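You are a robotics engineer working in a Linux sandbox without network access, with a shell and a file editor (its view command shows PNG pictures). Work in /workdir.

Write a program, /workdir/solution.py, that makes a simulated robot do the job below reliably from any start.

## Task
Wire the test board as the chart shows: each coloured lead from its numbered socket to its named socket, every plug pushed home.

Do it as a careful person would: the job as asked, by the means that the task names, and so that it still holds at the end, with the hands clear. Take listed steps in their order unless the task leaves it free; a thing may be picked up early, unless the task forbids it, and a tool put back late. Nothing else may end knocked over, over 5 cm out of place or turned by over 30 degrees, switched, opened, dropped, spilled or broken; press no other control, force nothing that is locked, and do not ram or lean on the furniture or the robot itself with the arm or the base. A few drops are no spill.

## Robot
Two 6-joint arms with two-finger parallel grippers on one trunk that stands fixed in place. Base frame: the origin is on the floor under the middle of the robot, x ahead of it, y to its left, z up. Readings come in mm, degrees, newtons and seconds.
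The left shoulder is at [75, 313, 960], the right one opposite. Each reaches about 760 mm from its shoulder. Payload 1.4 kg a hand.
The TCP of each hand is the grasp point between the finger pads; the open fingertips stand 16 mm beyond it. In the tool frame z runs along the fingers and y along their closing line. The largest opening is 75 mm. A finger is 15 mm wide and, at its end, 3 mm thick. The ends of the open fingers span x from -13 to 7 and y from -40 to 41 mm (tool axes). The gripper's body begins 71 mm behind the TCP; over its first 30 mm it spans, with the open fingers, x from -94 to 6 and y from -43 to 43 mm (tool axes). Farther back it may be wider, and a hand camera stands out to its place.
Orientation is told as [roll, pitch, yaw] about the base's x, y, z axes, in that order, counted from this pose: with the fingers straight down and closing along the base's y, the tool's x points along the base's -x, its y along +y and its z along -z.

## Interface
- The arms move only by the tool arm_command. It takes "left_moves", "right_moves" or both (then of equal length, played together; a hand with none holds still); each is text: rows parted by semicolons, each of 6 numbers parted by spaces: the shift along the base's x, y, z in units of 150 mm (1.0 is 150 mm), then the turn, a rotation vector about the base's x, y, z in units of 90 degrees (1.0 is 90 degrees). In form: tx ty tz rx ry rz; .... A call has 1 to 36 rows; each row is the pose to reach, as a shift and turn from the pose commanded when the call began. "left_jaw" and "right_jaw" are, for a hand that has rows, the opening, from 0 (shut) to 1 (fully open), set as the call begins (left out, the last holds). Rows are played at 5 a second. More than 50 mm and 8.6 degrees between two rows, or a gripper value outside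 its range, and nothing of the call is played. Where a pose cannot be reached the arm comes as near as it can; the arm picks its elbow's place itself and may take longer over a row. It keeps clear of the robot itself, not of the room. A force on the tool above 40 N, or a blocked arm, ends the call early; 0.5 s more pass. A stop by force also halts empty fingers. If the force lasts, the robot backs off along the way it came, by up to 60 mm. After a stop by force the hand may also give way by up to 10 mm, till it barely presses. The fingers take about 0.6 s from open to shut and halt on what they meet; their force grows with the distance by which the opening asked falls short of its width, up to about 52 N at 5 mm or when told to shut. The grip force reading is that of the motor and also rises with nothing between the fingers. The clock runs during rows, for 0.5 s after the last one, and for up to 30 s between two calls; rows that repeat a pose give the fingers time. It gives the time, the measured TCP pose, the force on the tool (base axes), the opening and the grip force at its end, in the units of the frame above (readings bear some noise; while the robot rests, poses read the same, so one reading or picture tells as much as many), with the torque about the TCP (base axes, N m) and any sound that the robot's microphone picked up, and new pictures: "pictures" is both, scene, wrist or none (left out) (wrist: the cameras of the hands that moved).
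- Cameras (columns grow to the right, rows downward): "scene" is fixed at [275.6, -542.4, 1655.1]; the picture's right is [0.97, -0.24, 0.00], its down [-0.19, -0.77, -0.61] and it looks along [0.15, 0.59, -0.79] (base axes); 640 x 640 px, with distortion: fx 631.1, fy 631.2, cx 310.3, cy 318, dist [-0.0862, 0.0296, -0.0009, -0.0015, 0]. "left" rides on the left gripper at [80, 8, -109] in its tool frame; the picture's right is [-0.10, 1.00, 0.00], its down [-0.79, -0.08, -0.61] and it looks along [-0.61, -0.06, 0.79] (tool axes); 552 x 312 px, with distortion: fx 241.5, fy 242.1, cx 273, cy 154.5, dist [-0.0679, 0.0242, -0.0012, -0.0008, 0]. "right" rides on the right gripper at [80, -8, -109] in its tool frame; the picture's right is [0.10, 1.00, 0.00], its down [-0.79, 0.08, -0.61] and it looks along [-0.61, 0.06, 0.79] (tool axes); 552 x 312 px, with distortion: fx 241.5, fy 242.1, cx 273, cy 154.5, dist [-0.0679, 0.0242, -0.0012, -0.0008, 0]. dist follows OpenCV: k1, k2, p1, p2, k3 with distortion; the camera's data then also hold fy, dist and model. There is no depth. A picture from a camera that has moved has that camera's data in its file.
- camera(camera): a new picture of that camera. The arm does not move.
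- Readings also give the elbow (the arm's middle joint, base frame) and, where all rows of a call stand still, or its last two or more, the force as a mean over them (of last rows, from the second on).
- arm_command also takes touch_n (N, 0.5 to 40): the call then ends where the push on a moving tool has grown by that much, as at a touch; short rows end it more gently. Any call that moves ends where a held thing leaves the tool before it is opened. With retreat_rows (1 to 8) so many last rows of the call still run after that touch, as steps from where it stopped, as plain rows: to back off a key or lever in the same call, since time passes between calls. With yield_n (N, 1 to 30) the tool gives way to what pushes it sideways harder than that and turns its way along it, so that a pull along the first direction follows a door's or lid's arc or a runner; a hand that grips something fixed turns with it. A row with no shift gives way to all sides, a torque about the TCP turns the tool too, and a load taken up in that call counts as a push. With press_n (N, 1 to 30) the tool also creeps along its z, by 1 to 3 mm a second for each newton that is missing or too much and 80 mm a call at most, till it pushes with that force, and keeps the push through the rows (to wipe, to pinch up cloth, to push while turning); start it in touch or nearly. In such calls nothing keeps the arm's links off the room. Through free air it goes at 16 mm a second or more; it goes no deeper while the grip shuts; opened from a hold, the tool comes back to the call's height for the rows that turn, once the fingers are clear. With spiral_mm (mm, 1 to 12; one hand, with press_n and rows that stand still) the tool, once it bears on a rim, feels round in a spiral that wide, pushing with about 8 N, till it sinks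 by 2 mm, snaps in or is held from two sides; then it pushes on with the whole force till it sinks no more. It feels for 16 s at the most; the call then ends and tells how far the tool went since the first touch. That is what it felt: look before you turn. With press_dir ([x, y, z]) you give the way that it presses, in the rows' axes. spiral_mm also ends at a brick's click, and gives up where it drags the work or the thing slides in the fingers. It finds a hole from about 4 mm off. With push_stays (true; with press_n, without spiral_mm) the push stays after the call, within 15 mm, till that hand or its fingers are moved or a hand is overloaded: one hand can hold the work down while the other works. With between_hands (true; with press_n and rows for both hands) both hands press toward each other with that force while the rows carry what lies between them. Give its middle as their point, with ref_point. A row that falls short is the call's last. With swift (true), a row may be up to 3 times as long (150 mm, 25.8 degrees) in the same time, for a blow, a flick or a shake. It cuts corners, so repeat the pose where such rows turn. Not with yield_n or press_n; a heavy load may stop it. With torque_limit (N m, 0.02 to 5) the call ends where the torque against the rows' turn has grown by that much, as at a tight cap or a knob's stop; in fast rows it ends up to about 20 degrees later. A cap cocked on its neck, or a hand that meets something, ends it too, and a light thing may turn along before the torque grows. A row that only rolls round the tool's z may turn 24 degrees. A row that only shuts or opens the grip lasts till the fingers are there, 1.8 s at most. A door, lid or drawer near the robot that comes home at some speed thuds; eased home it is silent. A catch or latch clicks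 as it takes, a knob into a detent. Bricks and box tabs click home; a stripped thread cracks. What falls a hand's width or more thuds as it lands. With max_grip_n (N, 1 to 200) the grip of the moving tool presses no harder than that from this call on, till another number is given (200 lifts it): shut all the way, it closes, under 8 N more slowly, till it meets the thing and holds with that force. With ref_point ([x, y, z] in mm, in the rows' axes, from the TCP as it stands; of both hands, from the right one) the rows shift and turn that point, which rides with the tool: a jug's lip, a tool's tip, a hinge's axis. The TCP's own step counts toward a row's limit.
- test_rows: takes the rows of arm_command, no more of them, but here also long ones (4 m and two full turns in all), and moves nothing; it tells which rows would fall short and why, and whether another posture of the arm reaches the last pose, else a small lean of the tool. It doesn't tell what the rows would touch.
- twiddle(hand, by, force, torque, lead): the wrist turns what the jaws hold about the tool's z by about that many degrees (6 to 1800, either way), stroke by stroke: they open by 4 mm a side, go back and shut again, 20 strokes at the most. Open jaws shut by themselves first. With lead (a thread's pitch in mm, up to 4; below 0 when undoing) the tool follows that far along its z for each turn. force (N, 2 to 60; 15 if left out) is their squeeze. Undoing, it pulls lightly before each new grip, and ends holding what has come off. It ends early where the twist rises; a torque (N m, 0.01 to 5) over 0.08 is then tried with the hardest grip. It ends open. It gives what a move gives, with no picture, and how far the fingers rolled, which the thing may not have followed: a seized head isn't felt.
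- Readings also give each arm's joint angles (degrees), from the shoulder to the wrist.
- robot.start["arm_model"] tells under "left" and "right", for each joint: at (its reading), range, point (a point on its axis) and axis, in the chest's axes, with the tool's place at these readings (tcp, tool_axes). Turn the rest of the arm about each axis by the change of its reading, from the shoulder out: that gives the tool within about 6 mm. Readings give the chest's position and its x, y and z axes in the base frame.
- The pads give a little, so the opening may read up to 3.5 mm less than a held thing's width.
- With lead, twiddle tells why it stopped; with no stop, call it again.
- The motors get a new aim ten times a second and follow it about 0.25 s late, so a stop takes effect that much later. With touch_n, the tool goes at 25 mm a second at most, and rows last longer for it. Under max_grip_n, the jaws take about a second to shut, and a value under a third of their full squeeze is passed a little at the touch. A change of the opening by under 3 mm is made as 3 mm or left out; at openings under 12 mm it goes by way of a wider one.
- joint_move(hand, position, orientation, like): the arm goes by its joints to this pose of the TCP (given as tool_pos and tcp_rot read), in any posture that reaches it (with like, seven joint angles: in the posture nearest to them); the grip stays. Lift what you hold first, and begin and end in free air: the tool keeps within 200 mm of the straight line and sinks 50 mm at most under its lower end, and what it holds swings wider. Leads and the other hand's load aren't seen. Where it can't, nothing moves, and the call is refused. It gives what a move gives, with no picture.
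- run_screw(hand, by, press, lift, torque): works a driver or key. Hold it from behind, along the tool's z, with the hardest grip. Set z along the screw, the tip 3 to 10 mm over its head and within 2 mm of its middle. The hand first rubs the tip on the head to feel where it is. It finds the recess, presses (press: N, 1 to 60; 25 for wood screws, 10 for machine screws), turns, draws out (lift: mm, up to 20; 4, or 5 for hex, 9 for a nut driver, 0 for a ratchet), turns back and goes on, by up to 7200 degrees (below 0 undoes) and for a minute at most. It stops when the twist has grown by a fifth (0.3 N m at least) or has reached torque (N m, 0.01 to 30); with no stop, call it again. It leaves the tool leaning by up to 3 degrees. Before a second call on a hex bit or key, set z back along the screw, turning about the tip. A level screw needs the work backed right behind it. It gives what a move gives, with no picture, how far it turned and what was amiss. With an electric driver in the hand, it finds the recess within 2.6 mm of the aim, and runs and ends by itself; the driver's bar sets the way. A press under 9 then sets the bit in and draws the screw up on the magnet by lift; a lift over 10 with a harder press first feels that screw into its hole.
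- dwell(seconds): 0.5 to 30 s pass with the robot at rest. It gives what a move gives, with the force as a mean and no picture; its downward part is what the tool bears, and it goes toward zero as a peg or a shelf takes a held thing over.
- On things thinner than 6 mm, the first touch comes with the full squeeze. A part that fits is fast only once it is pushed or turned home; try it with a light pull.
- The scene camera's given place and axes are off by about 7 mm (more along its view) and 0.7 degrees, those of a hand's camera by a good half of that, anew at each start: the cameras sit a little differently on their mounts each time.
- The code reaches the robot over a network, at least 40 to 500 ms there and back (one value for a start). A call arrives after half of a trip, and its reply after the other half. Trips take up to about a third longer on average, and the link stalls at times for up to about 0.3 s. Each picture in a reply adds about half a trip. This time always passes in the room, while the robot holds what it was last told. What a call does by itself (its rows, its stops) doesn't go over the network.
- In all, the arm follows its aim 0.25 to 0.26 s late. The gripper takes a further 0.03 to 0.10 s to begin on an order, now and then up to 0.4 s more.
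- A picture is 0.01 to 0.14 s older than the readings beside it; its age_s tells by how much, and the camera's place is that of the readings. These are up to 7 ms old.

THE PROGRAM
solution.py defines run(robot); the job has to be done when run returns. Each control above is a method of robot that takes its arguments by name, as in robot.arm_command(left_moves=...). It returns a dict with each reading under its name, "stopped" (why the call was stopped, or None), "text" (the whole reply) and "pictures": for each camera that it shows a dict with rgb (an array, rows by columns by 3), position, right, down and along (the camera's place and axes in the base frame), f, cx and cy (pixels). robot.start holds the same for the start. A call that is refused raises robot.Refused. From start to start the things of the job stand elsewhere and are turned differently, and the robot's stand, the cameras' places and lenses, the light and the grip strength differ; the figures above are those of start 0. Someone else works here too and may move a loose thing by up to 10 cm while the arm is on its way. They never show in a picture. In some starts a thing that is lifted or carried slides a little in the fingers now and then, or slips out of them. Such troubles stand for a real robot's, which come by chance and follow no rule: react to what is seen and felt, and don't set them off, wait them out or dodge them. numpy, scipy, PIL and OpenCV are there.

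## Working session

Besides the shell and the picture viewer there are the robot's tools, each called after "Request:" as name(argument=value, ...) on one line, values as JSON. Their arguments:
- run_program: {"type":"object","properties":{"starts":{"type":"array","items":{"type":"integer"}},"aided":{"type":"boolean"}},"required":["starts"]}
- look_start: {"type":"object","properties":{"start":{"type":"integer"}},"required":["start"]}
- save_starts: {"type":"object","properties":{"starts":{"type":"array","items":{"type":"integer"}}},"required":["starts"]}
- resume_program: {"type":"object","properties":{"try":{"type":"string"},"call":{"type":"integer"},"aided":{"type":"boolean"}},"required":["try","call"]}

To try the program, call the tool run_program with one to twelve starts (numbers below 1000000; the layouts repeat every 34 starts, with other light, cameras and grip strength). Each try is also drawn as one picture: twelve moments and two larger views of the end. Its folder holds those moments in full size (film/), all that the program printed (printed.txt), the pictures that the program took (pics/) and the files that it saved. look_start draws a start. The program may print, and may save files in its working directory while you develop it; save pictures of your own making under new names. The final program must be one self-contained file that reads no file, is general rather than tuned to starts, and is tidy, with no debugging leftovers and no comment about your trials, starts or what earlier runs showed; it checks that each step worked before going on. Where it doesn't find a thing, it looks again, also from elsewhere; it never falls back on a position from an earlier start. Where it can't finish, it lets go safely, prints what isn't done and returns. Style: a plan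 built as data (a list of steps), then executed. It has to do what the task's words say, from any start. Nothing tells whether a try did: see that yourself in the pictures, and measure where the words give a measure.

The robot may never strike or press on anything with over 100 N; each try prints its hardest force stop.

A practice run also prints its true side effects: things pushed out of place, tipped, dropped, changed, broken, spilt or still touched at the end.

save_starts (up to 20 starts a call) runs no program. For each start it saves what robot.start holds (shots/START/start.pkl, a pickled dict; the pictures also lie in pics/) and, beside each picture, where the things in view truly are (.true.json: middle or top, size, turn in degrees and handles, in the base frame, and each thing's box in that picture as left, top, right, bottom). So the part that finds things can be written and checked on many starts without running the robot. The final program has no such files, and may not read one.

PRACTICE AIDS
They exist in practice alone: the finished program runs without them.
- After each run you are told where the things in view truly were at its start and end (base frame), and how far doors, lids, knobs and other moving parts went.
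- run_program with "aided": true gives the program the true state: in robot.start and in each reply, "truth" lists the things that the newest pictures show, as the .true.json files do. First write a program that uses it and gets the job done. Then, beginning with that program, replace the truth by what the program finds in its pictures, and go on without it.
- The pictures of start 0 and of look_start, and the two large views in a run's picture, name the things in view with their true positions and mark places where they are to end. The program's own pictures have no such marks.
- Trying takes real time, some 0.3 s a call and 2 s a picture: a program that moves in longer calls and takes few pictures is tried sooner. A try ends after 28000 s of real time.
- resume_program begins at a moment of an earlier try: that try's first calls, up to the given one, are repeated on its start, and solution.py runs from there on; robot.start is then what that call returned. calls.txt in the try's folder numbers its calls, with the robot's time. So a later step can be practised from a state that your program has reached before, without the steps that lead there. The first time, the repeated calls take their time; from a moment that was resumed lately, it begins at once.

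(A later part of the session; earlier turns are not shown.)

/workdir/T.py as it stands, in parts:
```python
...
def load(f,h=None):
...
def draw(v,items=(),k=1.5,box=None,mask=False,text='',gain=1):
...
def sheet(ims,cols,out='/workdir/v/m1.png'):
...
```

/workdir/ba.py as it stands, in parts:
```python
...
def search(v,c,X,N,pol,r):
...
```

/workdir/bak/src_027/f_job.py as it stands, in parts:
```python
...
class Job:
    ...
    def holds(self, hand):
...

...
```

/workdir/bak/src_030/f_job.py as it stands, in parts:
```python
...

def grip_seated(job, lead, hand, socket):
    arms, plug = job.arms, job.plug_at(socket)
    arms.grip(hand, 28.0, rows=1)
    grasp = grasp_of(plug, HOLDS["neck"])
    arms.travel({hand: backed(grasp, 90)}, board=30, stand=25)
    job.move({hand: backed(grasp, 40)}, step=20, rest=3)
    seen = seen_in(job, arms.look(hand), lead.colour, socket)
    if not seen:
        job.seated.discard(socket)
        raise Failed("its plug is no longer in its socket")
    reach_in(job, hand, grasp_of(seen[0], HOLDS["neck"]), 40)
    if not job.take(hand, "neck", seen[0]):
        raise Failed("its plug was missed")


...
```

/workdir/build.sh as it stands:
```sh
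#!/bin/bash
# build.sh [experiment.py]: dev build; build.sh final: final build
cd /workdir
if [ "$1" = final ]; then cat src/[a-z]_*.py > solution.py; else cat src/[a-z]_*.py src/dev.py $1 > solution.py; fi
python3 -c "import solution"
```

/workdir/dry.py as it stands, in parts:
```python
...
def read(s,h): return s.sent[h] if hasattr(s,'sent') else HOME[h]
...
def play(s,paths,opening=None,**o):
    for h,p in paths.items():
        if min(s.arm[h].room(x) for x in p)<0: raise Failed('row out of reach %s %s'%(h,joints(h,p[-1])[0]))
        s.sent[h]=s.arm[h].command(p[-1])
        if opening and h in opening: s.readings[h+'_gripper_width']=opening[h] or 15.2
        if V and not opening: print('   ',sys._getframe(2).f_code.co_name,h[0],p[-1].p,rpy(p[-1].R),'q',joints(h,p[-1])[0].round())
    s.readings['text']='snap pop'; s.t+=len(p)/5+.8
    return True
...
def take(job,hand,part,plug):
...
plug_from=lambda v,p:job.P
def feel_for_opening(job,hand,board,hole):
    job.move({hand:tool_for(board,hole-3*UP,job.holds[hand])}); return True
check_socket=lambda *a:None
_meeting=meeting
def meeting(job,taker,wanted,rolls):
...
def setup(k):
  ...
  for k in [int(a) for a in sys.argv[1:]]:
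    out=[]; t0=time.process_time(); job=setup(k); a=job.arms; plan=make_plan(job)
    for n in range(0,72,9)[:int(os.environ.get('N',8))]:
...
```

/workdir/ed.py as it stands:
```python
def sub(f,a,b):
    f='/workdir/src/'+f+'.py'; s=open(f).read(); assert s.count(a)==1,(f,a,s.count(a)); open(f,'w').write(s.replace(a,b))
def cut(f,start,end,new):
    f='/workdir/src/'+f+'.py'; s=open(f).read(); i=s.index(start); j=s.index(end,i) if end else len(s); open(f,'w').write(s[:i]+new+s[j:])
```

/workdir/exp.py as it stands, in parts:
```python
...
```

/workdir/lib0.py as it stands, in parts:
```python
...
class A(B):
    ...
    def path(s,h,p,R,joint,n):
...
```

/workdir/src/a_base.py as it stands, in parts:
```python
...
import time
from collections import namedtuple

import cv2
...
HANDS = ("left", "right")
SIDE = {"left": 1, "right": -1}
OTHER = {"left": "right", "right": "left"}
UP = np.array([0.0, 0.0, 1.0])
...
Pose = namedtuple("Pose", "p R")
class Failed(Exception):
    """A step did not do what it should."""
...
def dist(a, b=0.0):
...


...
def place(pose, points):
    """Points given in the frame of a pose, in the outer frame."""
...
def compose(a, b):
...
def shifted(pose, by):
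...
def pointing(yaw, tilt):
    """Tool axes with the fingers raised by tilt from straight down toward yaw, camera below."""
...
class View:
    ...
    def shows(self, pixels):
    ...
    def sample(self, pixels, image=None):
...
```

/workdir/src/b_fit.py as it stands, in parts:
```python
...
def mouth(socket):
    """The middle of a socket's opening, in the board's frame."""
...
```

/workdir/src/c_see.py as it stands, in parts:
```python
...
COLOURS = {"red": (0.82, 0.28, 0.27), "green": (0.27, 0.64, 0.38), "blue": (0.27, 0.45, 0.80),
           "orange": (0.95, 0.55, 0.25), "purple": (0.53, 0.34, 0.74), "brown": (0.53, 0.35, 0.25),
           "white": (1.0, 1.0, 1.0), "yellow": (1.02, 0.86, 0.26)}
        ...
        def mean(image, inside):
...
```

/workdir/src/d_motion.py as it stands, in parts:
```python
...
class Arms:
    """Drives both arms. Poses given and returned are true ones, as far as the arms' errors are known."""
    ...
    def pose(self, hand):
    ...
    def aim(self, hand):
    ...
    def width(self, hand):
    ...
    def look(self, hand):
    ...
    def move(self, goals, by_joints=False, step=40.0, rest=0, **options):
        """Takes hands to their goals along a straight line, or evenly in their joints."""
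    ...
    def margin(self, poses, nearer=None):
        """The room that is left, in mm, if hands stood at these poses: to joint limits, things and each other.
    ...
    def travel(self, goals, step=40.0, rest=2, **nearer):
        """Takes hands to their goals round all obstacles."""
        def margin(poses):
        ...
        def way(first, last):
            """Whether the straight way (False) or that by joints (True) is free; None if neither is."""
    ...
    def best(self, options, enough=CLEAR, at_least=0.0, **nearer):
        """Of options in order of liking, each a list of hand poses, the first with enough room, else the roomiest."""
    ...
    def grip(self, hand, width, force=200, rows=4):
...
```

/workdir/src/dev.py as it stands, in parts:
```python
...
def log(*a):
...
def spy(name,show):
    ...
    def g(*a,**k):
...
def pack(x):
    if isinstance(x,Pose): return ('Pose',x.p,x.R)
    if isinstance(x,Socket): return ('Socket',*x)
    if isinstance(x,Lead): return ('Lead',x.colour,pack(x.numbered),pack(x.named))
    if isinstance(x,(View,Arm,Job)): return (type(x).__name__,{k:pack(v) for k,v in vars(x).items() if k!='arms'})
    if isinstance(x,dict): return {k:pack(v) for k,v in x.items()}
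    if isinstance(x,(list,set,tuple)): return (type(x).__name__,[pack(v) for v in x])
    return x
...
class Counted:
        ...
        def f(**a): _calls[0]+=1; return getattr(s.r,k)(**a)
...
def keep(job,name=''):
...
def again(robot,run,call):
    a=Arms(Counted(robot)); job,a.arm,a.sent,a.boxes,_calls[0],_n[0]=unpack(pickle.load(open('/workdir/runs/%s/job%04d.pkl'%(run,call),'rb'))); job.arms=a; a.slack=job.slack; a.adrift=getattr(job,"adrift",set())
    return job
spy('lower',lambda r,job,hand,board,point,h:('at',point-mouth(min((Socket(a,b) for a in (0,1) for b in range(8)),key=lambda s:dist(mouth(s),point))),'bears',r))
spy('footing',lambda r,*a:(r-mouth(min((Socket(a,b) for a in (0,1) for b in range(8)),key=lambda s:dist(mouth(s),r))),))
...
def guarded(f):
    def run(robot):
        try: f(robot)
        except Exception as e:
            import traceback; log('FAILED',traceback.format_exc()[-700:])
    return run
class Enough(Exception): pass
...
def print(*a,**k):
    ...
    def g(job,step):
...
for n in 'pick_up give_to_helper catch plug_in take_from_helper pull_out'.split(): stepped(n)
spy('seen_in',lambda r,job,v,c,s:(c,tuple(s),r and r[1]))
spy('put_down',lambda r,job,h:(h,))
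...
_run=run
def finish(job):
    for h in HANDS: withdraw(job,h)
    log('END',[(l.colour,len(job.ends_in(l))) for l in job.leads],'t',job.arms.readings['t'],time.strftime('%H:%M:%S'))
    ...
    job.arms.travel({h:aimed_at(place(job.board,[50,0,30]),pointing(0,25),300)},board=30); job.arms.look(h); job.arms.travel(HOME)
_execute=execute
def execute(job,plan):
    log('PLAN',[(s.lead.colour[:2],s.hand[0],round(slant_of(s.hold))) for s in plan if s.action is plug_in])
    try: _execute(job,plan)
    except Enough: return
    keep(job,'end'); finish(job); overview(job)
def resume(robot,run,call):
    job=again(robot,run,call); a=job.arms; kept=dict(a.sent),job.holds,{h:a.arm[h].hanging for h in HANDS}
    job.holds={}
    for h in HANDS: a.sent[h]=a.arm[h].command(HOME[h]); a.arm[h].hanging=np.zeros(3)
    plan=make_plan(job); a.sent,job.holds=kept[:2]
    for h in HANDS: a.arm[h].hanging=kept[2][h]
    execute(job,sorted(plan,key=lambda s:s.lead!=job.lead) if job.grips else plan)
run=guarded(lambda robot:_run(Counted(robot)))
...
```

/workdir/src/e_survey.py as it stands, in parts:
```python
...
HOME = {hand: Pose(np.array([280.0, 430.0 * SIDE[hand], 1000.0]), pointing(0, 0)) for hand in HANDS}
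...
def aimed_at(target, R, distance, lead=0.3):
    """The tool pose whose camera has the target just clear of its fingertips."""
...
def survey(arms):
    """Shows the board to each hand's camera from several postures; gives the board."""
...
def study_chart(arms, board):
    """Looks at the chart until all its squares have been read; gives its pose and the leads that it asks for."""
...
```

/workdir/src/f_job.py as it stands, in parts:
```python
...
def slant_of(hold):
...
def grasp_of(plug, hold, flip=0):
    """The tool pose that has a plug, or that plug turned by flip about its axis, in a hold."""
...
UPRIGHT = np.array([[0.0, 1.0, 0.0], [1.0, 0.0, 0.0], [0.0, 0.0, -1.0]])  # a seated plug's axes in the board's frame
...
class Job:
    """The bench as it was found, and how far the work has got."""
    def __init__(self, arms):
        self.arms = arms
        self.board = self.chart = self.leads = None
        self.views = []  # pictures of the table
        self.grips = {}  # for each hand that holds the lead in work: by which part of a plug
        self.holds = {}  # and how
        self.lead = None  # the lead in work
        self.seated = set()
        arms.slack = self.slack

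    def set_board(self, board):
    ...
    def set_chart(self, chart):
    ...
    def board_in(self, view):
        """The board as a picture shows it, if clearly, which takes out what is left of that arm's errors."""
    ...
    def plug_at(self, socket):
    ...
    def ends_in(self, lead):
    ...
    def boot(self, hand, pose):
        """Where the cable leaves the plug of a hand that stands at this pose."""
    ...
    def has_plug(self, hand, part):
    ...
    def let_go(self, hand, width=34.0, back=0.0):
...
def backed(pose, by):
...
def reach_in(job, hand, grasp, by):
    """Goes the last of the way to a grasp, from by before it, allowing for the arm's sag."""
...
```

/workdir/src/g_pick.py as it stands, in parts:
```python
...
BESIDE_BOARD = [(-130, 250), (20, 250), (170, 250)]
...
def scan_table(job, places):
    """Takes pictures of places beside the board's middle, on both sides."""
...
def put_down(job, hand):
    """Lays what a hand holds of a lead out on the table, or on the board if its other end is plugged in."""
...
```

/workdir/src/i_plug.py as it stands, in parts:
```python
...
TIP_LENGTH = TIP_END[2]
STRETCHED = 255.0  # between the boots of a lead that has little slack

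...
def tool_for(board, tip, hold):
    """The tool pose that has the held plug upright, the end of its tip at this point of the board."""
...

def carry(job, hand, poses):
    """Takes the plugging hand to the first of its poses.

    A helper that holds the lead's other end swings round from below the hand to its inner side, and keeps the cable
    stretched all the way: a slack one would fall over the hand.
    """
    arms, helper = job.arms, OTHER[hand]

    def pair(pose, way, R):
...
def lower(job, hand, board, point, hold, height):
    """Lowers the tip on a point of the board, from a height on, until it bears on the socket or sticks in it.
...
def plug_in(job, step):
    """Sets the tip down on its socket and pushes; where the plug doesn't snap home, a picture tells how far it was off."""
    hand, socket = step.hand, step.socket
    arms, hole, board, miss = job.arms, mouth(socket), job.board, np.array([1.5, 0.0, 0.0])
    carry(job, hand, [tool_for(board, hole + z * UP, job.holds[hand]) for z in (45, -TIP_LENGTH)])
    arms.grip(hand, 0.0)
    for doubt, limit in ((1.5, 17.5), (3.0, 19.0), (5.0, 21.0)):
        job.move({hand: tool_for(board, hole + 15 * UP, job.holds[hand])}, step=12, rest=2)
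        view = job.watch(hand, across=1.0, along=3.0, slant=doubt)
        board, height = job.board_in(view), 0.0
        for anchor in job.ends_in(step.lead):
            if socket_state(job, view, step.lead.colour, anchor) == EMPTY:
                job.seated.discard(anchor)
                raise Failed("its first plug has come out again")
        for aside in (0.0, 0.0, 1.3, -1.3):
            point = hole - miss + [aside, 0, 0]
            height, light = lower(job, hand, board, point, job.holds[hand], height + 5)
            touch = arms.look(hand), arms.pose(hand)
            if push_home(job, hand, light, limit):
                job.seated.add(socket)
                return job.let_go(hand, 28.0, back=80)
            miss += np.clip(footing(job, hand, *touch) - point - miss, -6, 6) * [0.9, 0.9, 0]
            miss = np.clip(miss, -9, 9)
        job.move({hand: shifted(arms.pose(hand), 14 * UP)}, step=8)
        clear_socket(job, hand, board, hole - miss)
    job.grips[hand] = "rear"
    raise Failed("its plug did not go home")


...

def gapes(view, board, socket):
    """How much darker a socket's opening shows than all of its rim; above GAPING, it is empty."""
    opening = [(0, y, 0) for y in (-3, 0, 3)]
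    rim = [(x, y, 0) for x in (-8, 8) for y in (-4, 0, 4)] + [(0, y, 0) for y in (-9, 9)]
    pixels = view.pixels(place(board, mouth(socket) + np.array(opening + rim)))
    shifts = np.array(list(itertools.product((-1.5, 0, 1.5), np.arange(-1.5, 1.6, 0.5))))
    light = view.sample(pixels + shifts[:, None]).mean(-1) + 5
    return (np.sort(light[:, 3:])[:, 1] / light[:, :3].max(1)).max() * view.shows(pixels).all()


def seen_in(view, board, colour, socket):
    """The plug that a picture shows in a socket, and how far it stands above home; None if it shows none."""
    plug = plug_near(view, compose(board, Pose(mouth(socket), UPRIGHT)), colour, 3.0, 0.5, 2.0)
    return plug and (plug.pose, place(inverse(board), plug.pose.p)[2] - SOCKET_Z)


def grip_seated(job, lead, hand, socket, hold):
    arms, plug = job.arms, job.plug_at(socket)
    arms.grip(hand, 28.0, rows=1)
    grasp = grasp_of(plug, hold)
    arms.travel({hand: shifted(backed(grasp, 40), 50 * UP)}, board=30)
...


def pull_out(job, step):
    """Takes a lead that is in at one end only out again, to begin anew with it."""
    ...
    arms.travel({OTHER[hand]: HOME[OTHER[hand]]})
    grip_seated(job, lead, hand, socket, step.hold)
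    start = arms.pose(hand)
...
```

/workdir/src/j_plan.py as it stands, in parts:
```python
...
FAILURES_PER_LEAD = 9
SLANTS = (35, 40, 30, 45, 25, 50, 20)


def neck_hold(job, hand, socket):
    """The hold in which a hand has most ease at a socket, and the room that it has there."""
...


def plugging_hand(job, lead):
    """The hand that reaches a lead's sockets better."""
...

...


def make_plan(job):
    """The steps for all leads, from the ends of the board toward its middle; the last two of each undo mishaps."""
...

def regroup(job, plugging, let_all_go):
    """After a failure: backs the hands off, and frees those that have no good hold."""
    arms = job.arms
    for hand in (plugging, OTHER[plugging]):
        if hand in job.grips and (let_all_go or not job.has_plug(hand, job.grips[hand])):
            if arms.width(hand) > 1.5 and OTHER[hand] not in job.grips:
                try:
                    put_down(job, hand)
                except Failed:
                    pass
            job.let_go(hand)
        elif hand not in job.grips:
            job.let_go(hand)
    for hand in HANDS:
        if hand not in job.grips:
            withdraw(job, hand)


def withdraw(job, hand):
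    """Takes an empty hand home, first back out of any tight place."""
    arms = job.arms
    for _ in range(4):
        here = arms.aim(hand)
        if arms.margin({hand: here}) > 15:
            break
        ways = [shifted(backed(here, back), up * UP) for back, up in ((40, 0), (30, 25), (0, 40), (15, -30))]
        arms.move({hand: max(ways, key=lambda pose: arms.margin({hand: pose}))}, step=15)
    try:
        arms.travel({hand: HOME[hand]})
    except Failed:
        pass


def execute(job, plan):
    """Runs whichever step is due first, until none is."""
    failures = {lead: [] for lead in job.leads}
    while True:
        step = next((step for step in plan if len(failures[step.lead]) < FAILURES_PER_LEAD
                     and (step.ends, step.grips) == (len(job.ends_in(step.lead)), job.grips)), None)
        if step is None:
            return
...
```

```bash
cd /workdir; cat > /tmp/e.py <<'E'
import sys; sys.path.insert(0,'/workdir')
from ed import sub,cut
cut('i_plug','def gapes(','def seen_in(','''def gapes(view, board, socket):
    """Whether a picture shows a socket empty: its dark opening with a light rim all round."""
    opening = [(0, y, 0) for y in (-3, 0, 3)]
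    rim = [(x, y, 0) for x in (-8, 8) for y in (-4, 0, 4)] + [(0, y, 0) for y in (-9, 9)]
    pixels = view.pixels(place(board, mouth(socket) + np.array(opening + rim)))
    shifts = np.array(list(itertools.product((-1.5, 0, 1.5), np.arange(-1.5, 1.6, 0.5))))
    light = view.sample(pixels + shifts[:, None]).mean(-1) + 5
    contrast = (np.sort(light[:, 3:])[:, 1] / light[:, :3].max(1)).max()
    return view.shows(pixels).all() and contrast > (2.2 if socket.named else 1.6)


''')
sub('i_plug','if socket_state(job, view, step.lead.colour, anchor) == EMPTY:','if gapes(view, board, anchor):')
cut('i_plug','def grip_seated(','def pull_out(','''def inspect(job):
    """Looks at every plug that has snapped home, from more sides where in doubt; tells whether all are still in."""
    arms = job.arms
    colours = {socket: lead.colour for lead in job.leads for socket in job.ends_in(lead)}
    votes = dict.fromkeys(colours, 0)
    for yaw, tilt in ((0, 25), (-30, 20), (30, 20), (0, 5), (-15, 40)):
        for hand in HANDS:
            doubtful = [socket for socket, vote in votes.items() if -2 < vote < 1]
            near = [mouth(socket) for socket in doubtful if mouth(socket)[1] * SIDE[hand] > 0]
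            if not near:
                continue
            target = place(job.board, np.mean(near, 0))
            arms.travel(*arms.best([{hand: aimed_at(target, pointing(yaw + turn, tilt + more), 250, 0.2)}]
                                   for turn in (0, -15, 15, -30, 30) for more in (0, 10, 20)))
            view = arms.look(hand)
            board = job.board_in(view)
            for socket in doubtful:
                seen = seen_in(view, board, colours[socket], socket)
                votes[socket] += -1 if gapes(view, board, socket) else bool(seen and abs(seen[1]) < 2.5)
            arms.travel({hand: HOME[hand]})
    out = {socket for socket, vote in votes.items() if vote < 0}
    job.seated -= out
    return not out


def grip_seated(job, lead, hand, socket):
    arms, plug, hold = job.arms, job.plug_at(socket), neck_hold(job, hand, socket)[0]
    arms.grip(hand, 28.0, rows=1)
    grasp = grasp_of(plug, hold)
    arms.travel({hand: shifted(backed(grasp, 40), 50 * UP)}, board=30)
    job.move({hand: backed(grasp, 40)}, step=20, rest=3)
    view = arms.look(hand)
    board = job.board_in(view)
    if gapes(view, board, socket):
        job.seated.discard(socket)
        raise Failed("its plug is no longer in its socket")
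    seen = seen_in(view, board, lead.colour, socket)
    plug = seen[0] if seen else compose(board, Pose(mouth(socket), UPRIGHT))
    reach_in(job, hand, grasp_of(plug, hold), 40)
    if not job.take(hand, "neck", plug):
        raise Failed("its plug was missed")


''')
sub('i_plug','grip_seated(job, lead, hand, socket, step.hold)','grip_seated(job, lead, hand, socket)')
s=open('src/j_plan.py').read()
a,b=s.index('def neck_hold('),s.index('def plugging_hand(')
nh=s[a:b]; s=s[:a]+s[b:]; s=s.replace('SLANTS = (35, 40, 30, 45, 25, 50, 20)\n','')
open('src/j_plan.py','w').write(s)
sub('i_plug','def carry(',nh+'def carry(')
sub('i_plug','STRETCHED = 255.0','SLANTS = (35, 40, 30, 45, 25, 50, 20)\nSTRETCHED = 255.0')
s=open('src/j_plan.py').read()
s=s[:s.index('def regroup(')]+'''def regroup(job, plugging, let_all_go):
    """After a failure: frees the hands that have no good hold, and takes them out of the way."""
    arms = job.arms
    for hand in (plugging, OTHER[plugging]):
        if hand in job.grips and not let_all_go and job.has_plug(hand, job.grips[hand]):
            continue
        if hand in job.grips and arms.width(hand) > 1.5 and OTHER[hand] not in job.grips:
            with suppress(Failed):
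                put_down(job, hand)
        job.let_go(hand)
    for hand in HANDS:
        if hand not in job.grips:
            withdraw(job, hand)


def withdraw(job, hand):
    """Takes an empty hand home, first back out of any tight place."""
    arms = job.arms
    for _ in range(4):
        here = arms.aim(hand)
        if arms.margin({hand: here}) > 15:
            break
        ways = [shifted(backed(here, back), up * UP) for back, up in ((40, 0), (30, 25), (0, 40), (15, -30))]
        arms.move({hand: max(ways, key=lambda pose: arms.margin({hand: pose}))}, step=15)
    with suppress(Failed):
        arms.travel({hand: HOME[hand]})


def execute(job, plan):
    """Runs whichever step is due first, until none is."""
    while True:
        steps = [step for step in plan if len(job.failures[step.lead]) < FAILURES_PER_LEAD
                 and (step.lead == job.lead or not job.grips)]
        step = next((step for step in steps if (step.ends, step.grips) == (len(job.ends_in(step.lead)), job.grips)), None)
        if step is None and not job.grips:
            return
        if step is None:
            job.failures[job.lead].append(None)
            regroup(job, "left", True)
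            continue
        job.lead = step.lead
        try:
            step.action(job, step)
        except Failed as reason:
            print(f"{step.lead.colour} lead: {reason}")
            failed = job.failures[step.lead]
            failed.append(step.action)
            regroup(job, step.hand, failed[-2:] == [step.action] * 2)


def wire(job):
    job.set_board(survey(job.arms))
    chart, job.leads = study_chart(job.arms, job.board)
    job.set_chart(chart)
    scan_table(job, BESIDE_BOARD)
    plan = make_plan(job)
    for _ in range(3):
        execute(job, plan)
        if inspect(job):
            return


def run(robot):
    job = Job(Arms(robot))
    try:
        wire(job)
    except Failed as reason:
        print(f"stopped: {reason}")
    with suppress(Failed):
        regroup(job, "left", True)
    missing = [lead.colour for lead in job.leads if len(job.ends_in(lead)) < 2] if job.leads else COLOURS
    print(f"not done: the leads in {', '.join(missing)}" if missing else "all leads are plugged in")
'''
open('src/j_plan.py','w').write(s)
sub('a_base','from collections import namedtuple\n','from collections import defaultdict, namedtuple\nfrom contextlib import suppress\n')
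sub('f_job','''        self.seated = set()
''','''        self.seated = set()
        self.failures = defaultdict(list)  # for each lead, the actions that have failed
''')
# dev hooks
sub('dev',"for k,v in vars(x).items() if k!='arms'})","for k,v in vars(x).items() if k not in('arms','failures')})")
sub('dev','a.adrift=getattr(job,"adrift",set())','a.adrift=getattr(job,"adrift",set()); job.failures=defaultdict(list)')
sub('dev',"spy('lower',lambda r,job,hand,board,point,h:(","spy('lower',lambda r,job,hand,board,point,*h:(")
sub('dev',"'bears',r))","'bears',r[0]))")
sub('dev',"spy('seen_in',lambda r,job,v,c,s:(c,tuple(s),r and r[1]))","spy('seen_in',lambda r,v,b,c,s:(c,tuple(s),r and r[1]))\nspy('gapes',lambda r,v,b,s:(tuple(s),r) if r else ('[]',))\nspy('inspect',lambda r,job:(r,[(l.colour,len(job.ends_in(l))) for l in job.leads],'t',job.arms.readings['t'],time.strftime('%H:%M:%S')))")
cut('dev','def finish(job):','def resume(','''_execute=execute
def execute(job,plan):
    log('PLAN',[(s.lead.colour[:2],s.hand[0],round(slant_of(s.hold))) for s in plan if s.action is plug_in])
    _execute(job,plan); keep(job,'end'); log('END',[(l.colour[:2],len(job.ends_in(l))) for l in job.leads],'t',job.arms.readings['t'])
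''')
sub('dev',"    execute(job,sorted(plan,key=lambda s:s.lead!=job.lead) if job.grips else plan)","    for _ in range(3):\n        execute(job,plan)\n        if inspect(job): break")
sub('dev',"        except Exception as e:\n","        except Enough: pass\n        except Exception as e:\n")
E
python3 /tmp/e.py; python3 - <<'E'
s=open('/workdir/dry.py').read()
s=s.replace('''def feel_for_opening(job,hand,board,hole):
    job.move({hand:tool_for(board,hole-3*UP,job.holds[hand])}); return True
check_socket=lambda *a:None
''','''def lower(job,hand,board,point,hold,h):
    job.move({hand:tool_for(board,point-3*UP,hold)}); return 0,job.arms.pose(hand)
gapes=lambda *a:False
_carry=carry
def carry(job,hand,poses):
    SP.clear(); _carry(job,hand,poses)
    if SHOW and len(job.holds)==2: NOTE.append('[sp%d-%d n%d B%s]'%(min(SP),max(SP),CALLS[0],(job.arms.aim(OTHER[hand]).p-job.arms.aim(hand).p).round().astype(int)))
SP=[];CALLS=[0];JOB=[None]
''')
s=s.replace('''    for h,p in paths.items():
        if min(''','''    job=JOB[0]
    if not SP: CALLS[0]=0
    CALLS[0]+=1
    if len(job.holds)==2:
        for i in range(len(next(iter(paths.values())))): SP.append(dist(*[job.boot(h,paths[h][i] if h in paths else s.aim(h)) for h in HANDS]))
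    for h,p in paths.items():
        if min(''')
s=s.replace("job=setup(k); a=job.arms;","job=JOB[0]=setup(k); a=job.arms;")
open('/workdir/dry.py','w').write(s)
E
SHOW=1 python3 dry.py 0 4 2>&1 | tail -20
```

```text
0 [484.  52.] grL35/35=95x90[sp241-271 n5 B[  32 -281   99]](111 r56 z937 m33) yeR35/35=95=90[sp240-272 n5 B[ 30 285  81]](103 r-83 z967 m37) reL35/35=90[sp241-273 n5 B[  27 -280   99]](103 r-77 z967 m37) brR35/35x90[sp242-270 n5 B[ 33 285  81]](119 r43 z967 m33) orL35/35x90[sp241-283 n5 B[  24 -285   81]](119 r41 z937 m33) whR40/35=95=76[sp241-269 n5 B[ 21 282  93]](119 r-47 z967 m36) blL35/35=95=90[sp241-269 n5 B[  33 -285   81]](103 r-83 z967 m37) puL35/35=76[sp243-284 n5 B[  23 -283   93]](103 r-75 z967 m36) 25s
4 [340. 176.] grL35/20=95x97[sp241-269 n5 B[  37 -284   87]](113 r23 z937 m28) yeL35/20=95x97[sp241-270 n5 B[  30 -280   99]](105 r56 z967 m30) reL35/20x97[sp241-255 n5 B[  31 -285   87]](113 r23 z937 m25) brL35/20=94=90[sp242-268 n5 B[  36 -280   99]](109 r-49 z967 m38) orL35/20=83[sp241-270 n5 B[  26 -280  100]](109 r-54 z937 m29) whL35/20=95=96[sp242-276 n5 B[  25 -284   87]](105 r-68 z967 m32) blL35/20=95=83[sp242-273 n5 B[  33 -280  100]](109 r-54 z937 m25) puL35/20=90[sp241-269 n5 B[  30 -281   99]](109 r-53 z967 m35) 22s
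```

```bash
cd /workdir; echo 'MAXFAIL=4' > exp.py; ./build.sh exp.py; python3 -m pyflakes solution.py 2>&1 | head; (nohup python3 dry.py $(seq 1 17) > d1.txt 2>&1 &) ; (nohup python3 dry.py $(seq 18 33) > d2.txt 2>&1 &)
```

```text
python3.13: No module named pyflakes
```

Request:
run_program(starts=[1,4,14,30], aided=true)

```text
start 1: the program ran to its end; ended at 446 s after 219 calls; force stops 0; side effects: none; picture: runs/041_start1/film.png
truly, at the start (base frame, mm): red lead middle [363.0, -308.0, 743.0]; red plug middle [350.0, -208.0, 747.0], turned -5.0 degrees; red plug middle [392.0, -211.0, 747.0], turned -5.0 degrees; green lead middle [460.0, 391.0, 743.0]; green plug middle [436.0, 293.0, 747.0], turned 179.0 degrees; green plug middle [478.0, 292.0, 747.0], turned 179.0 degrees; blue lead middle [559.0, -296.0, 743.0]; blue plug middle [514.0, -206.0, 747.0], turned 15.0 degrees; blue plug middle [555.0, -196.0, 747.0], turned 15.0 degrees; orange lead middle [280.0, 297.0, 743.0]; orange plug middle [257.0, 199.0, 747.0], turned 179.0 degrees; orange plug middle [299.0, 198.0, 747.0], turned 179.0 degrees; purple lead middle [665.0, 363.0, 743.0]; purple plug middle [619.0, 273.0, 747.0], turned 165.0 degrees; purple plug middle [659.0, 262.0, 747.0], turned 165.0 degrees; brown lead middle [455.0, -292.0, 743.0]
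truly, at the end (base frame, mm): red lead middle [363.0, -308.0, 743.0]; red plug middle [350.0, -208.0, 747.0], turned -5.0 degrees; red plug middle [392.0, -211.0, 747.0], turned -5.0 degrees; green lead middle [350.0, 344.0, 761.0]; green plug middle [423.0, 311.0, 748.0], turned -72.0 degrees; green plug middle [325.0, 320.0, 748.0], turned 179.0 degrees; blue lead middle [559.0, -296.0, 743.0]; blue plug middle [514.0, -206.0, 747.0], turned 15.0 degrees; blue plug middle [555.0, -196.0, 747.0], turned 15.0 degrees; orange lead middle [280.0, 297.0, 743.0]; orange plug middle [257.0, 199.0, 747.0], turned 179.0 degrees; orange plug middle [299.0, 198.0, 747.0], turned 179.0 degrees; purple lead middle [665.0, 363.0, 743.0]; purple plug middle [619.0, 273.0, 747.0], turned 165.0 degrees; purple plug middle [659.0, 262.0, 747.0], turned 165.0 degrees; brown lead middle [455.0, -292.0, 743.0]

start 4: the program ran to its end; ended at 3021 s after 1701 calls; force stops 0; side effects: none; picture: runs/041_start4/film.png
truly, at the start (base frame, mm): red lead middle [316.0, -214.0, 743.0]; red plug middle [287.0, -117.0, 747.0], turned 4.0 degrees; red plug middle [329.0, -114.0, 747.0], turned 4.0 degrees; green lead middle [388.0, 521.0, 743.0]; green plug middle [373.0, 421.0, 747.0], turned -178.0 degrees; green plug middle [415.0, 425.0, 747.0], turned -176.0 degrees; blue lead middle [486.0, -224.0, 743.0]; blue plug middle [459.0, -127.0, 747.0], turned 4.0 degrees; blue plug middle [501.0, -124.0, 747.0], turned 4.0 degrees; orange lead middle [218.0, 534.0, 743.0]; orange plug middle [204.0, 434.0, 747.0], turned -176.0 degrees; orange plug middle [246.0, 437.0, 747.0], turned -176.0 degrees; purple lead middle [467.0, 499.0, 743.0]; purple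 plug middle [504.0, 404.0, 747.0], turned -146.0 degrees; purple plug middle [538.0, 428.0, 747.0], turned -147.0 degrees; brown lead middle [385.0, -177.0, 743.0]
truly, at the end (base frame, mm): red lead middle [361.0, 285.0, 798.0]; red plug middle [329.0, 307.0, 788.0], turned -90.0 degrees; red plug middle [377.0, 222.0, 765.0], turned -144.0 degrees; green lead middle [347.0, 285.0, 807.0]; green plug middle [424.0, 306.0, 788.0], turned 90.0 degrees; blue lead middle [489.0, -222.0, 743.0]; blue plug middle [477.0, -122.0, 747.0], turned -6.0 degrees; blue plug middle [538.0, -129.0, 747.0], turned -18.0 degrees; orange lead middle [413.0, 179.0, 840.0]; orange plug middle [423.0, 265.0, 788.0], turned 89.0 degrees; orange plug middle [329.0, 180.0, 790.0], turned -90.0 degrees; purple lead middle [467.0, 499.0, 743.0]; purple plug middle [504.0, 404.0, 747.0], turned -146.0 degrees; purple plug middle [538.0, 428.0, 747.0], turned -147.0 degrees; brown lead middle [379.0, 85.0, 803.0]; brown plug middle [329.0, 97.0, 788.0], turned -89.0 degrees

start 14: the program ran to its end; ended at 2796 s after 1545 calls; force stops 0; side effects: none; picture: runs/041_start14/film.png
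truly, at the start (base frame, mm): red lead middle [404.0, -71.0, 746.0]; red plug middle [348.0, 12.0, 747.0], turned 23.0 degrees; red plug middle [387.0, 28.0, 747.0], turned 23.0 degrees; green lead middle [541.0, 518.0, 743.0]; green plug middle [531.0, 418.0, 747.0], turned -173.0 degrees; green plug middle [573.0, 423.0, 747.0], turned -173.0 degrees; blue lead middle [622.0, -223.0, 743.0]; blue plug middle [607.0, -124.0, 747.0], turned -4.0 degrees; blue plug middle [649.0, -126.0, 747.0], turned -3.0 degrees; orange lead middle [397.0, 490.0, 743.0]; orange plug middle [339.0, 407.0, 747.0], turned 157.0 degrees; orange plug middle [378.0, 391.0, 747.0], turned 157.0 degrees; purple lead middle [633.0, 487.0, 743.0]; purple plug middle [620.0, 387.0, 747.0], turned -176.0 degrees; purple plug middle [662.0, 390.0, 747.0], turned -176.0 degrees; brown lead middle [509.0, -179.0, 743.0]
truly, at the end (base frame, mm): red lead middle [507.0, 293.0, 803.0]; red plug middle [479.0, 307.0, 789.0], turned -90.0 degrees; red plug middle [574.0, 224.0, 788.0], turned -90.0 degrees; green lead middle [527.0, 251.0, 790.0]; green plug middle [574.0, 307.0, 788.0], turned 90.0 degrees; green plug middle [479.0, 265.0, 788.0], turned 90.0 degrees; blue lead middle [493.0, 231.0, 834.0]; blue plug middle [574.0, 181.0, 788.0], turned -90.0 degrees; blue plug middle [479.0, 224.0, 788.0], turned -90.0 degrees; orange lead middle [521.0, 207.0, 799.0]; orange plug middle [480.0, 181.0, 788.0], turned -89.0 degrees; orange plug middle [573.0, 264.0, 788.0], turned 91.0 degrees; purple lead middle [507.0, 79.0, 839.0]; purple plug middle [574.0, 97.0, 788.0], turned 90.0 degrees; purple plug middle [480.0, 139.0, 788.0], turned 90.0 degrees; brown lead middle [538.0, 92.0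, 812.0]

start 30: the program ran to its end; ended at 2340 s after 1554 calls; force stops 0; side effects: none; picture: runs/041_start30/film.png
truly, at the start (base frame, mm): red lead middle [312.0, -86.0, 744.0]; red plug middle [248.0, -17.0, 747.0], turned -17.0 degrees; red plug middle [288.0, -30.0, 747.0], turned -17.0 degrees; green lead middle [450.0, 444.0, 743.0]; green plug middle [424.0, 346.0, 747.0], turned 178.0 degrees; green plug middle [466.0, 345.0, 747.0], turned 178.0 degrees; blue lead middle [536.0, -216.0, 745.0]; blue plug middle [520.0, -114.0, 747.0], turned 1.0 degrees; blue plug middle [554.0, -123.0, 747.0], turned 5.0 degrees; orange lead middle [267.0, 479.0, 743.0]; orange plug middle [232.0, 383.0, 747.0], turned 169.0 degrees; orange plug middle [273.0, 379.0, 747.0], turned 173.0 degrees; purple lead middle [508.0, 492.0, 743.0]; purple plug middle [503.0, 391.0, 747.0], turned -171.0 degrees; purple plug middle [544.0, 397.0, 747.0], turned -171.0 degrees; brown lead middle [495.0, -211.0, 743.0]
truly, at the end (base frame, mm): red lead middle [431.0, 238.0, 849.0]; red plug middle [474.0, 173.0, 788.0], turned -90.0 degrees; red plug middle [379.0, 257.0, 788.0], turned -90.0 degrees; green lead middle [461.0, 188.0, 838.0]; green plug middle [474.0, 258.0, 788.0], turned 90.0 degrees; green plug middle [379.0, 214.0, 789.0], turned 90.0 degrees; blue lead middle [413.0, 108.0, 810.0]; blue plug middle [474.0, 131.0, 788.0], turned -90.0 degrees; blue plug middle [380.0, 172.0, 789.0], turned -90.0 degrees; orange lead middle [384.0, 186.0, 847.0]; orange plug middle [379.0, 132.0, 789.0], turned -91.0 degrees; orange plug middle [473.0, 215.0, 789.0], turned 90.0 degrees; purple lead middle [415.0, 24.0, 810.0]; purple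 plug middle [379.0, 89.0, 788.0], turned 89.0 degrees; purple plug middle [475.0, 47.0, 791.0], turned 90.0 degrees; brown lead middle [434.0, 30.0, 799.0]
```

```bash
cd /workdir; for s in 1 4 14 30; do ./S 041_start$s 600; grep -E '^inspect' runs/041_start$s/log.txt; done; grep -c . d1.txt d2.txt; grep -h FAIL d1.txt d2.txt | cut -c1-200
```

```text
green(l): pick@44 give@63 take@77!watch<the plug is no> take@85 catc@99 plug@112 take@140 plug@155!plug_in<its first plug> catc@162!travel<a pose is out> catc@199!best<no pose with r> pick@219

green(l): pick@44 give@60 take@72 catc@85 plug@99 take@129 plug@141
yellow(l): pick@229 take@245 catc@258 plug@276 take@308 plug@321
red(l): pick@347 take@365 catc@379 plug@392 take@421 plug@435
brown(l): pick@460 take@477 catc@491 plug@506 take@552 plug@566
orange(l): pick@607 give@625 take@639 catc@654 plug@667!plug_in<its plug did n> pick@904 take@949 catc@962 plug@993!plug_in<its plug did n> pick@1242 take@1258 catc@1270 plug@1284 take@1331 plug@1345
white(l): pick@1374 give@1390 take@1402 catc@1417 plug@1434!plug_in<its plug did n> pick@1681!grip_lying<its plug was m> pick@1701

green(l): pick@44 give@62 take@76 catc@89 plug@103 take@146 plug@162
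yellow(l): pick@203 take@219 catc@232 plug@247 take@277 plug@292
red(l): pick@320 take@340 catc@353 plug@367 take@394 plug@410
brown(l): pick@434 take@450 catc@464 plug@478 take@683 plug@697
orange(l): pick@723 give@740 take@752 catc@768 plug@783 take@859 plug@873
white(l): pick@911 give@930 take@942 catc@956 plug@970 take@1014 plug@1029
blue(l): pick@1071 take@1102 catc@1115 plug@1130 take@1173 plug@1187
purple(l): pick@1228 give@1246 take@1260 catc@1274 plug@1289 take@1476 plug@1489
call(1): end@00:44:55END [('re', 2), ('gr', 2), ('bl', 2), ('or', 2), ('pu', 2), ('br', 2), ('wh', 2), ('ye', 2)] t 2767.9
inspect 1.5s True [('red', 2), ('green', 2), ('blue', 2), ('orange', 2), ('purple', 2), ('brown', 2), ('white', 2), ('yellow', 2)] t 2789.2 00:45:03

green(l): pick@44 give@61 take@73 catc@87 plug@102 take@132 plug@146
yellow(r): pick@182 give@198 take@210 catc@222 plug@235 take@268 plug@283
red(l): pick@423 take@439 catc@453 plug@470 take@510 plug@524
brown(l): pick@563 take@584 catc@597 plug@610 take@653 plug@666
orange(l): pick@733 give@749 take@763 catc@777 plug@790 take@858 plug@873
white(l): pick@913 give@930 take@942 catc@956 plug@993 take@1035 plug@1049
blue(l): pick@1122 take@1140 catc@1152 plug@1170 take@1214 plug@1228
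purple(l): pick@1272 give@1291 take@1305 catc@1318 plug@1332 take@1495 plug@1508
call(1): end@00:37:25END [('re', 2), ('gr', 2), ('bl', 2), ('or', 2), ('pu', 2), ('br', 2), ('wh', 2), ('ye', 2)] t 2305.9
inspect 1.9s True [('red', 2), ('green', 2), ('blue', 2), ('orange', 2), ('purple', 2), ('brown', 2), ('white', 2), ('yellow', 2)] t 2334.6 00:37:35
d1.txt:17
d2.txt:16
```

```bash
cd /workdir; cat > ins.py <<'E'
import re,sys
for run in sys.argv[1:]:
    for blk in open('/workdir/runs/%s/log.txt'%run).read().split('KEEP ')[1:]:
        head=blk.split('\n')[0].split()
        if head[0]!='plug_in': continue
        out=[]; mx=0; first=True
        for l in blk.split('\n'):
            if l.startswith('lower'):
                at=eval(re.search(r'at (\[.*?\])',l)[1]); b=eval(l.split('bears')[1]); out.append('%g,%g@%.0f'%(at[0],at[1],b)); mx=0
            elif l.startswith('held_plug') and first: out.append('s%.0f'%float(re.search(r'slant (\S+)',l)[1])); first=False
            elif l.startswith('push_home') and 'True' in l: out.append('OK%d'%mx)
            elif l.startswith('footing'): f=eval(l.split('s ',1)[1]); out.append('(%g,%g)'%(f[0],f[1]))
            elif l.startswith('clear_s'): out.append('\n        |'); first=True
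            m=re.search(r' F \[\S+ \S+ (\S+)\]',l)
            if m: mx=max(mx,float(m[1]))
        print(run[-2:],head[1][:2],head[2][0],'N' if len(head)>12 else '#',head[4],' '.join(out))
E
python3 ins.py 041_start1 041_start4 041_start14 041_start30
```

```text
t1 gr l N 112 s35 -1.5,0@-4 OK15
t1 gr l # 155 s36
t4 gr l N 99 s35 -1.5,0@-6 OK11
t4 gr l # 141 s19 -1.5,0@-2 (4.9,-7.1) -5.9,5.4@-7 (-5.3,0.8) 0.1,4.6@-3 (2.5,2.4) -3.5,2.5@-3 (-2,2.3) 
        | s21 -1.6,0.4@-5 OK14
t4 ye l N 276 s35 -1.5,0@-8 OK11
t4 ye l # 321 s20 -1.5,0@-5 OK15
t4 re l N 392 s36 -1.5,0@-6 OK14
t4 re l # 435 s19 -1.5,0@-4 OK15
t4 br l N 506 s34 -1.5,0@-4 (4.7,-1.8) -5.8,1.6@-9 OK12
t4 br l # 566 s20 -1.5,0@-1 (6.4,-0.5) -6.9,0.4@-5 OK15
t4 or l N 667 s34 -1.5,0@-2 (11.1,-3.2) -6.9,2.9@-3 (10.4,-3) -7.7,5.6@-4 (8.3,-1.3) -10.3,6.7@-4 (6.9,-1.8) 
        | s37 -9,8.3@-8 (-2.3,-1.3) -6.9,9@-8 (-1,-1.2) -4.7,9@-8 (-1.1,-0.9) -5.1,9@-8 (-1.9,-1.3) 
        | s46 -3.3,9@-12 (6.1,-0.9) -8.7,9@-15 (5.2,-0.6) -7.7,9@-15 (3.4,-0.2) -10.3,9@-14 (4,-1.4) 
        |
t4 or l N 993 s36 -1.5,0@-4 (8.9,-0.7) -6.9,0.6@-4 (-0.7,-0.4) -5,1@-3 (0.2,0.6) -6.6,0.4@-3 (0.5,-1.3) 
        | s40 -6.9,1.6@-6 (-3.1,0.4) -4.1,1.2@-3 (-1.4,-0.9) -1.5,2@-7 (9.6,-0.6) -9.5,2.6@-8 (-3,0.6) 
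        | s34 -6.7,2@-11 (-9.2,-0.2) -1.3,2.2@-14 (-10.5,-0.6) 5.4,2.8@-15 (-0.4,-1.7) 4.3,4.3@-15 (-6.5,0.6) 
        |
t4 or l N 1284 s36 -1.5,0@-5 (4,-0.2) -5.1,0.2@-10 OK15
t4 or l # 1345 s19 -1.5,0@-7 OK13
t4 wh l N 1434 s34 -1.5,0@-8 (10.2,-7.1) -6.9,5.4@-10 (7.2,-3.9) -7.7,8.9@-10 (6.5,-1.6) -10.3,9@-11 (3.5,-1.7) 
        | s36 -9,9@-8 (3.7,-3.2) -9,9@-10 (3.1,-2.4) -7.7,9@-9 (5.2,-2.9) -10.3,9@-8 (2.8,-2.9) 
        | s31 -9,9@-12 (-3.8,-4.2) -5.6,9@-14 (0.4,-2.5) -4.6,9@-12 (0.5,-5.3) -6.5,9@-12 (-1.1,-3.1) 
        |
14 gr l N 103 s36 -1.5,0@-5 (-2.2,-0.4) 0.5,0.3@-7 OK13
14 gr l # 162 s34 -1.5,0@-3 (2.7,0.9) -3.9,-0.8@-7 OK13
14 ye l N 247 s35 -1.5,0@-8 OK13
14 ye l # 292 s35 -1.5,0@-9 OK13
14 re l N 367 s35 -1.5,0@-4 OK11
14 re l # 410 s36 -1.5,0@-4 OK11
14 br l N 478 s35 -1.5,0@-6 (-1.8,0.3) 0.2,-0.3@-5 (2.7,-0.7) -1,0.4@-5 (-1.1,-0.9) -1.4,1.2@-8 (-1.8,0.7) 
        | s40 0.3,0.5@-8 (-0.5,-0.4) 0.7,0.9@-8 (-0.2,-0.6) 2.2,1.4@-7 (0.8,-1.3) 0,2.6@-8 (-0.5,0.7) 
        | s46 0.6,2@-8 (6.3,1.6) -4.8,0.6@-11 OK13
14 br l # 697 s35 -1.5,0@-7 OK13
14 or l N 783 s35 -1.5,0@-7 (6.9,-2.9) -6.9,2.6@-7 (2.6,-0.9) -7.7,3.4@-10 (-3.5,-0.4) -6,3.8@-12 OK14
14 or l # 873 s36 -1.5,0@-3 (6.8,1.1) -6.9,-1@-5 OK13
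14 wh l N 970 s36 -1.5,0@-5 (5.6,0.4) -6.5,-0.4@-7 OK11
14 wh l # 1029 s34 -1.5,0@-6 (4.6,0.9) -5.7,-0.8@-7 OK14
14 bl l N 1130 s35 -1.5,0@-4 (6.5,0.1) -6.9,-0.1@-7 OK12
14 bl l # 1187 s36 -1.5,0@-6 (4.1,-1.5) -5.2,1.4@-7 OK14
14 pu l N 1289 s36 -1.5,0@-9 (4.6,-0.2) -5.6,0.2@-10 (4.2,-0) -7.7,0.2@-10 (-1.5,-0) -7.7,0.2@-10 (-1.7,-0.5) 
        | s38 -6.1,0.7@-8 (-1.1,0.4) -5.1,0.4@-7 (9.5,-1.2) -7.7,1.4@-8 (-0.3,0.5) -8.8,1@-8 (0.1,-0.2) 
        | s38 -8.8,1.1@-9 OK14
14 pu l # 1489 s35 -1.5,0@-5 (7.7,-0.7) -6.9,0.6@-10 OK13
30 gr l N 102 s36 -1.5,0@-7 OK13
30 gr l # 146 s34 -1.5,0@-3 (-2.2,-0.4) 0.5,0.4@-6 OK13
30 ye r N 235 s37 -1.5,0@-9 OK13
30 ye r # 283 s36 -1.5,0@-4 (0,-3.5) -1.5,3.1@-8 (5.9,5.6) -5.5,-1.9@-8 (1.6,2.7) -8.4,-4.3@-8 (2.3,-3.4) 
        | s37 -9,-1.3@-9 (-4.6,0.1) -4.8,-1.3@-8 (-4.5,0.1) 0.5,-1.4@-6 (1.6,-2) -2.4,0.4@-5 OK17
30 re l N 470 s35 -1.5,0@-2 (3.8,-0.8) -5,0.7@-5 OK14
30 re l # 524 s34 -1.5,0@-3 (-1.8,-0.8) 0.2,0.7@-8 OK12
30 br l N 610 s35 -1.5,0@-6 (2.2,-0.4) -3.5,0.3@-6 OK13
30 br l # 666 s36 -1.5,0@-3 (4.8,-0.7) -5.8,0.7@-7 (-7.4,-0.4) 0.9,1.1@-4 (6.4,0.1) -6.3,1@-6 OK14
30 or l N 790 s36 -1.5,0@-5 (7.4,-1.9) -6.9,1.7@-5 (-0.1,-1.4) -5.5,3@-3 (4,-0.1) -10.3,3.1@-6 OK16
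30 or l # 873 s37 -1.5,0@-5 (3.9,0.2) -5,-0.2@-6 OK14
30 wh l N 993 s35 -1.5,0@-4 (2.8,0.7) -4,-0.7@-5 OK12
30 wh l # 1049 s35 -1.5,0@-6 (7.5,1.4) -6.9,-1.2@-6 (0.4,-0.4) -6,-0.9@-6 (0.5,-0.2) -7.8,-0.8@-8 OK13
30 bl l N 1170 s36 -1.5,0@-6 (2.4,-0.3) -3.7,0.3@-5 OK15
30 bl l # 1228 s35 -1.5,0@-5 (4.3,-0.1) -5.4,0.1@-10 OK14
30 pu l N 1332 s36 -1.5,0@-8 (4.3,-0.4) -5.4,0.4@-9 (-0.8,-0.7) -3.4,1.1@-9 (0.8,0) -5.5,1@-11 (-6.9,0.7) 
        | s35 0.8,0.4@-8 (2.9,-0.2) -1.8,0.6@-10 (1.8,1.3) -2.1,-0.5@-9 (1.3,-0.5) -4.7,-0@-11 OK19
30 pu l # 1508 s34 -1.5,0@-10 OK13
```

```bash
cd /workdir; cat > ins3.py <<'E'
exec(open('T.py').read())
import re
ims=[]; N=int(os.environ.get('N',5)); S=int(os.environ.get('S',0))
for a in sys.argv[1:]:
    run,call=a.split(':'); blk=[b for b in open('runs/%s/log.txt'%run).read().split('KEEP ')[1:] if ' call %s '%call in b.split('\n')[0]][0]
    ns=[int(x) for x in re.findall(r'look \w (\d+)',blk)][S:S+N]; row=[]
    for n in ns:
        v=load('runs/%s/v%03d.pkl'%(run,n)); row.append(draw(v,k=2,box=(212,70,342,200))); row[-1]=row[-1]
    ims+=row+[row[0]*0]*(N-len(row))
sheet(ims,N)
E
python3 ins3.py 041_start4:667 041_start4:993 041_start4:1434 041_start14:478 041_start14:1289
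```

```text
(no output)
```

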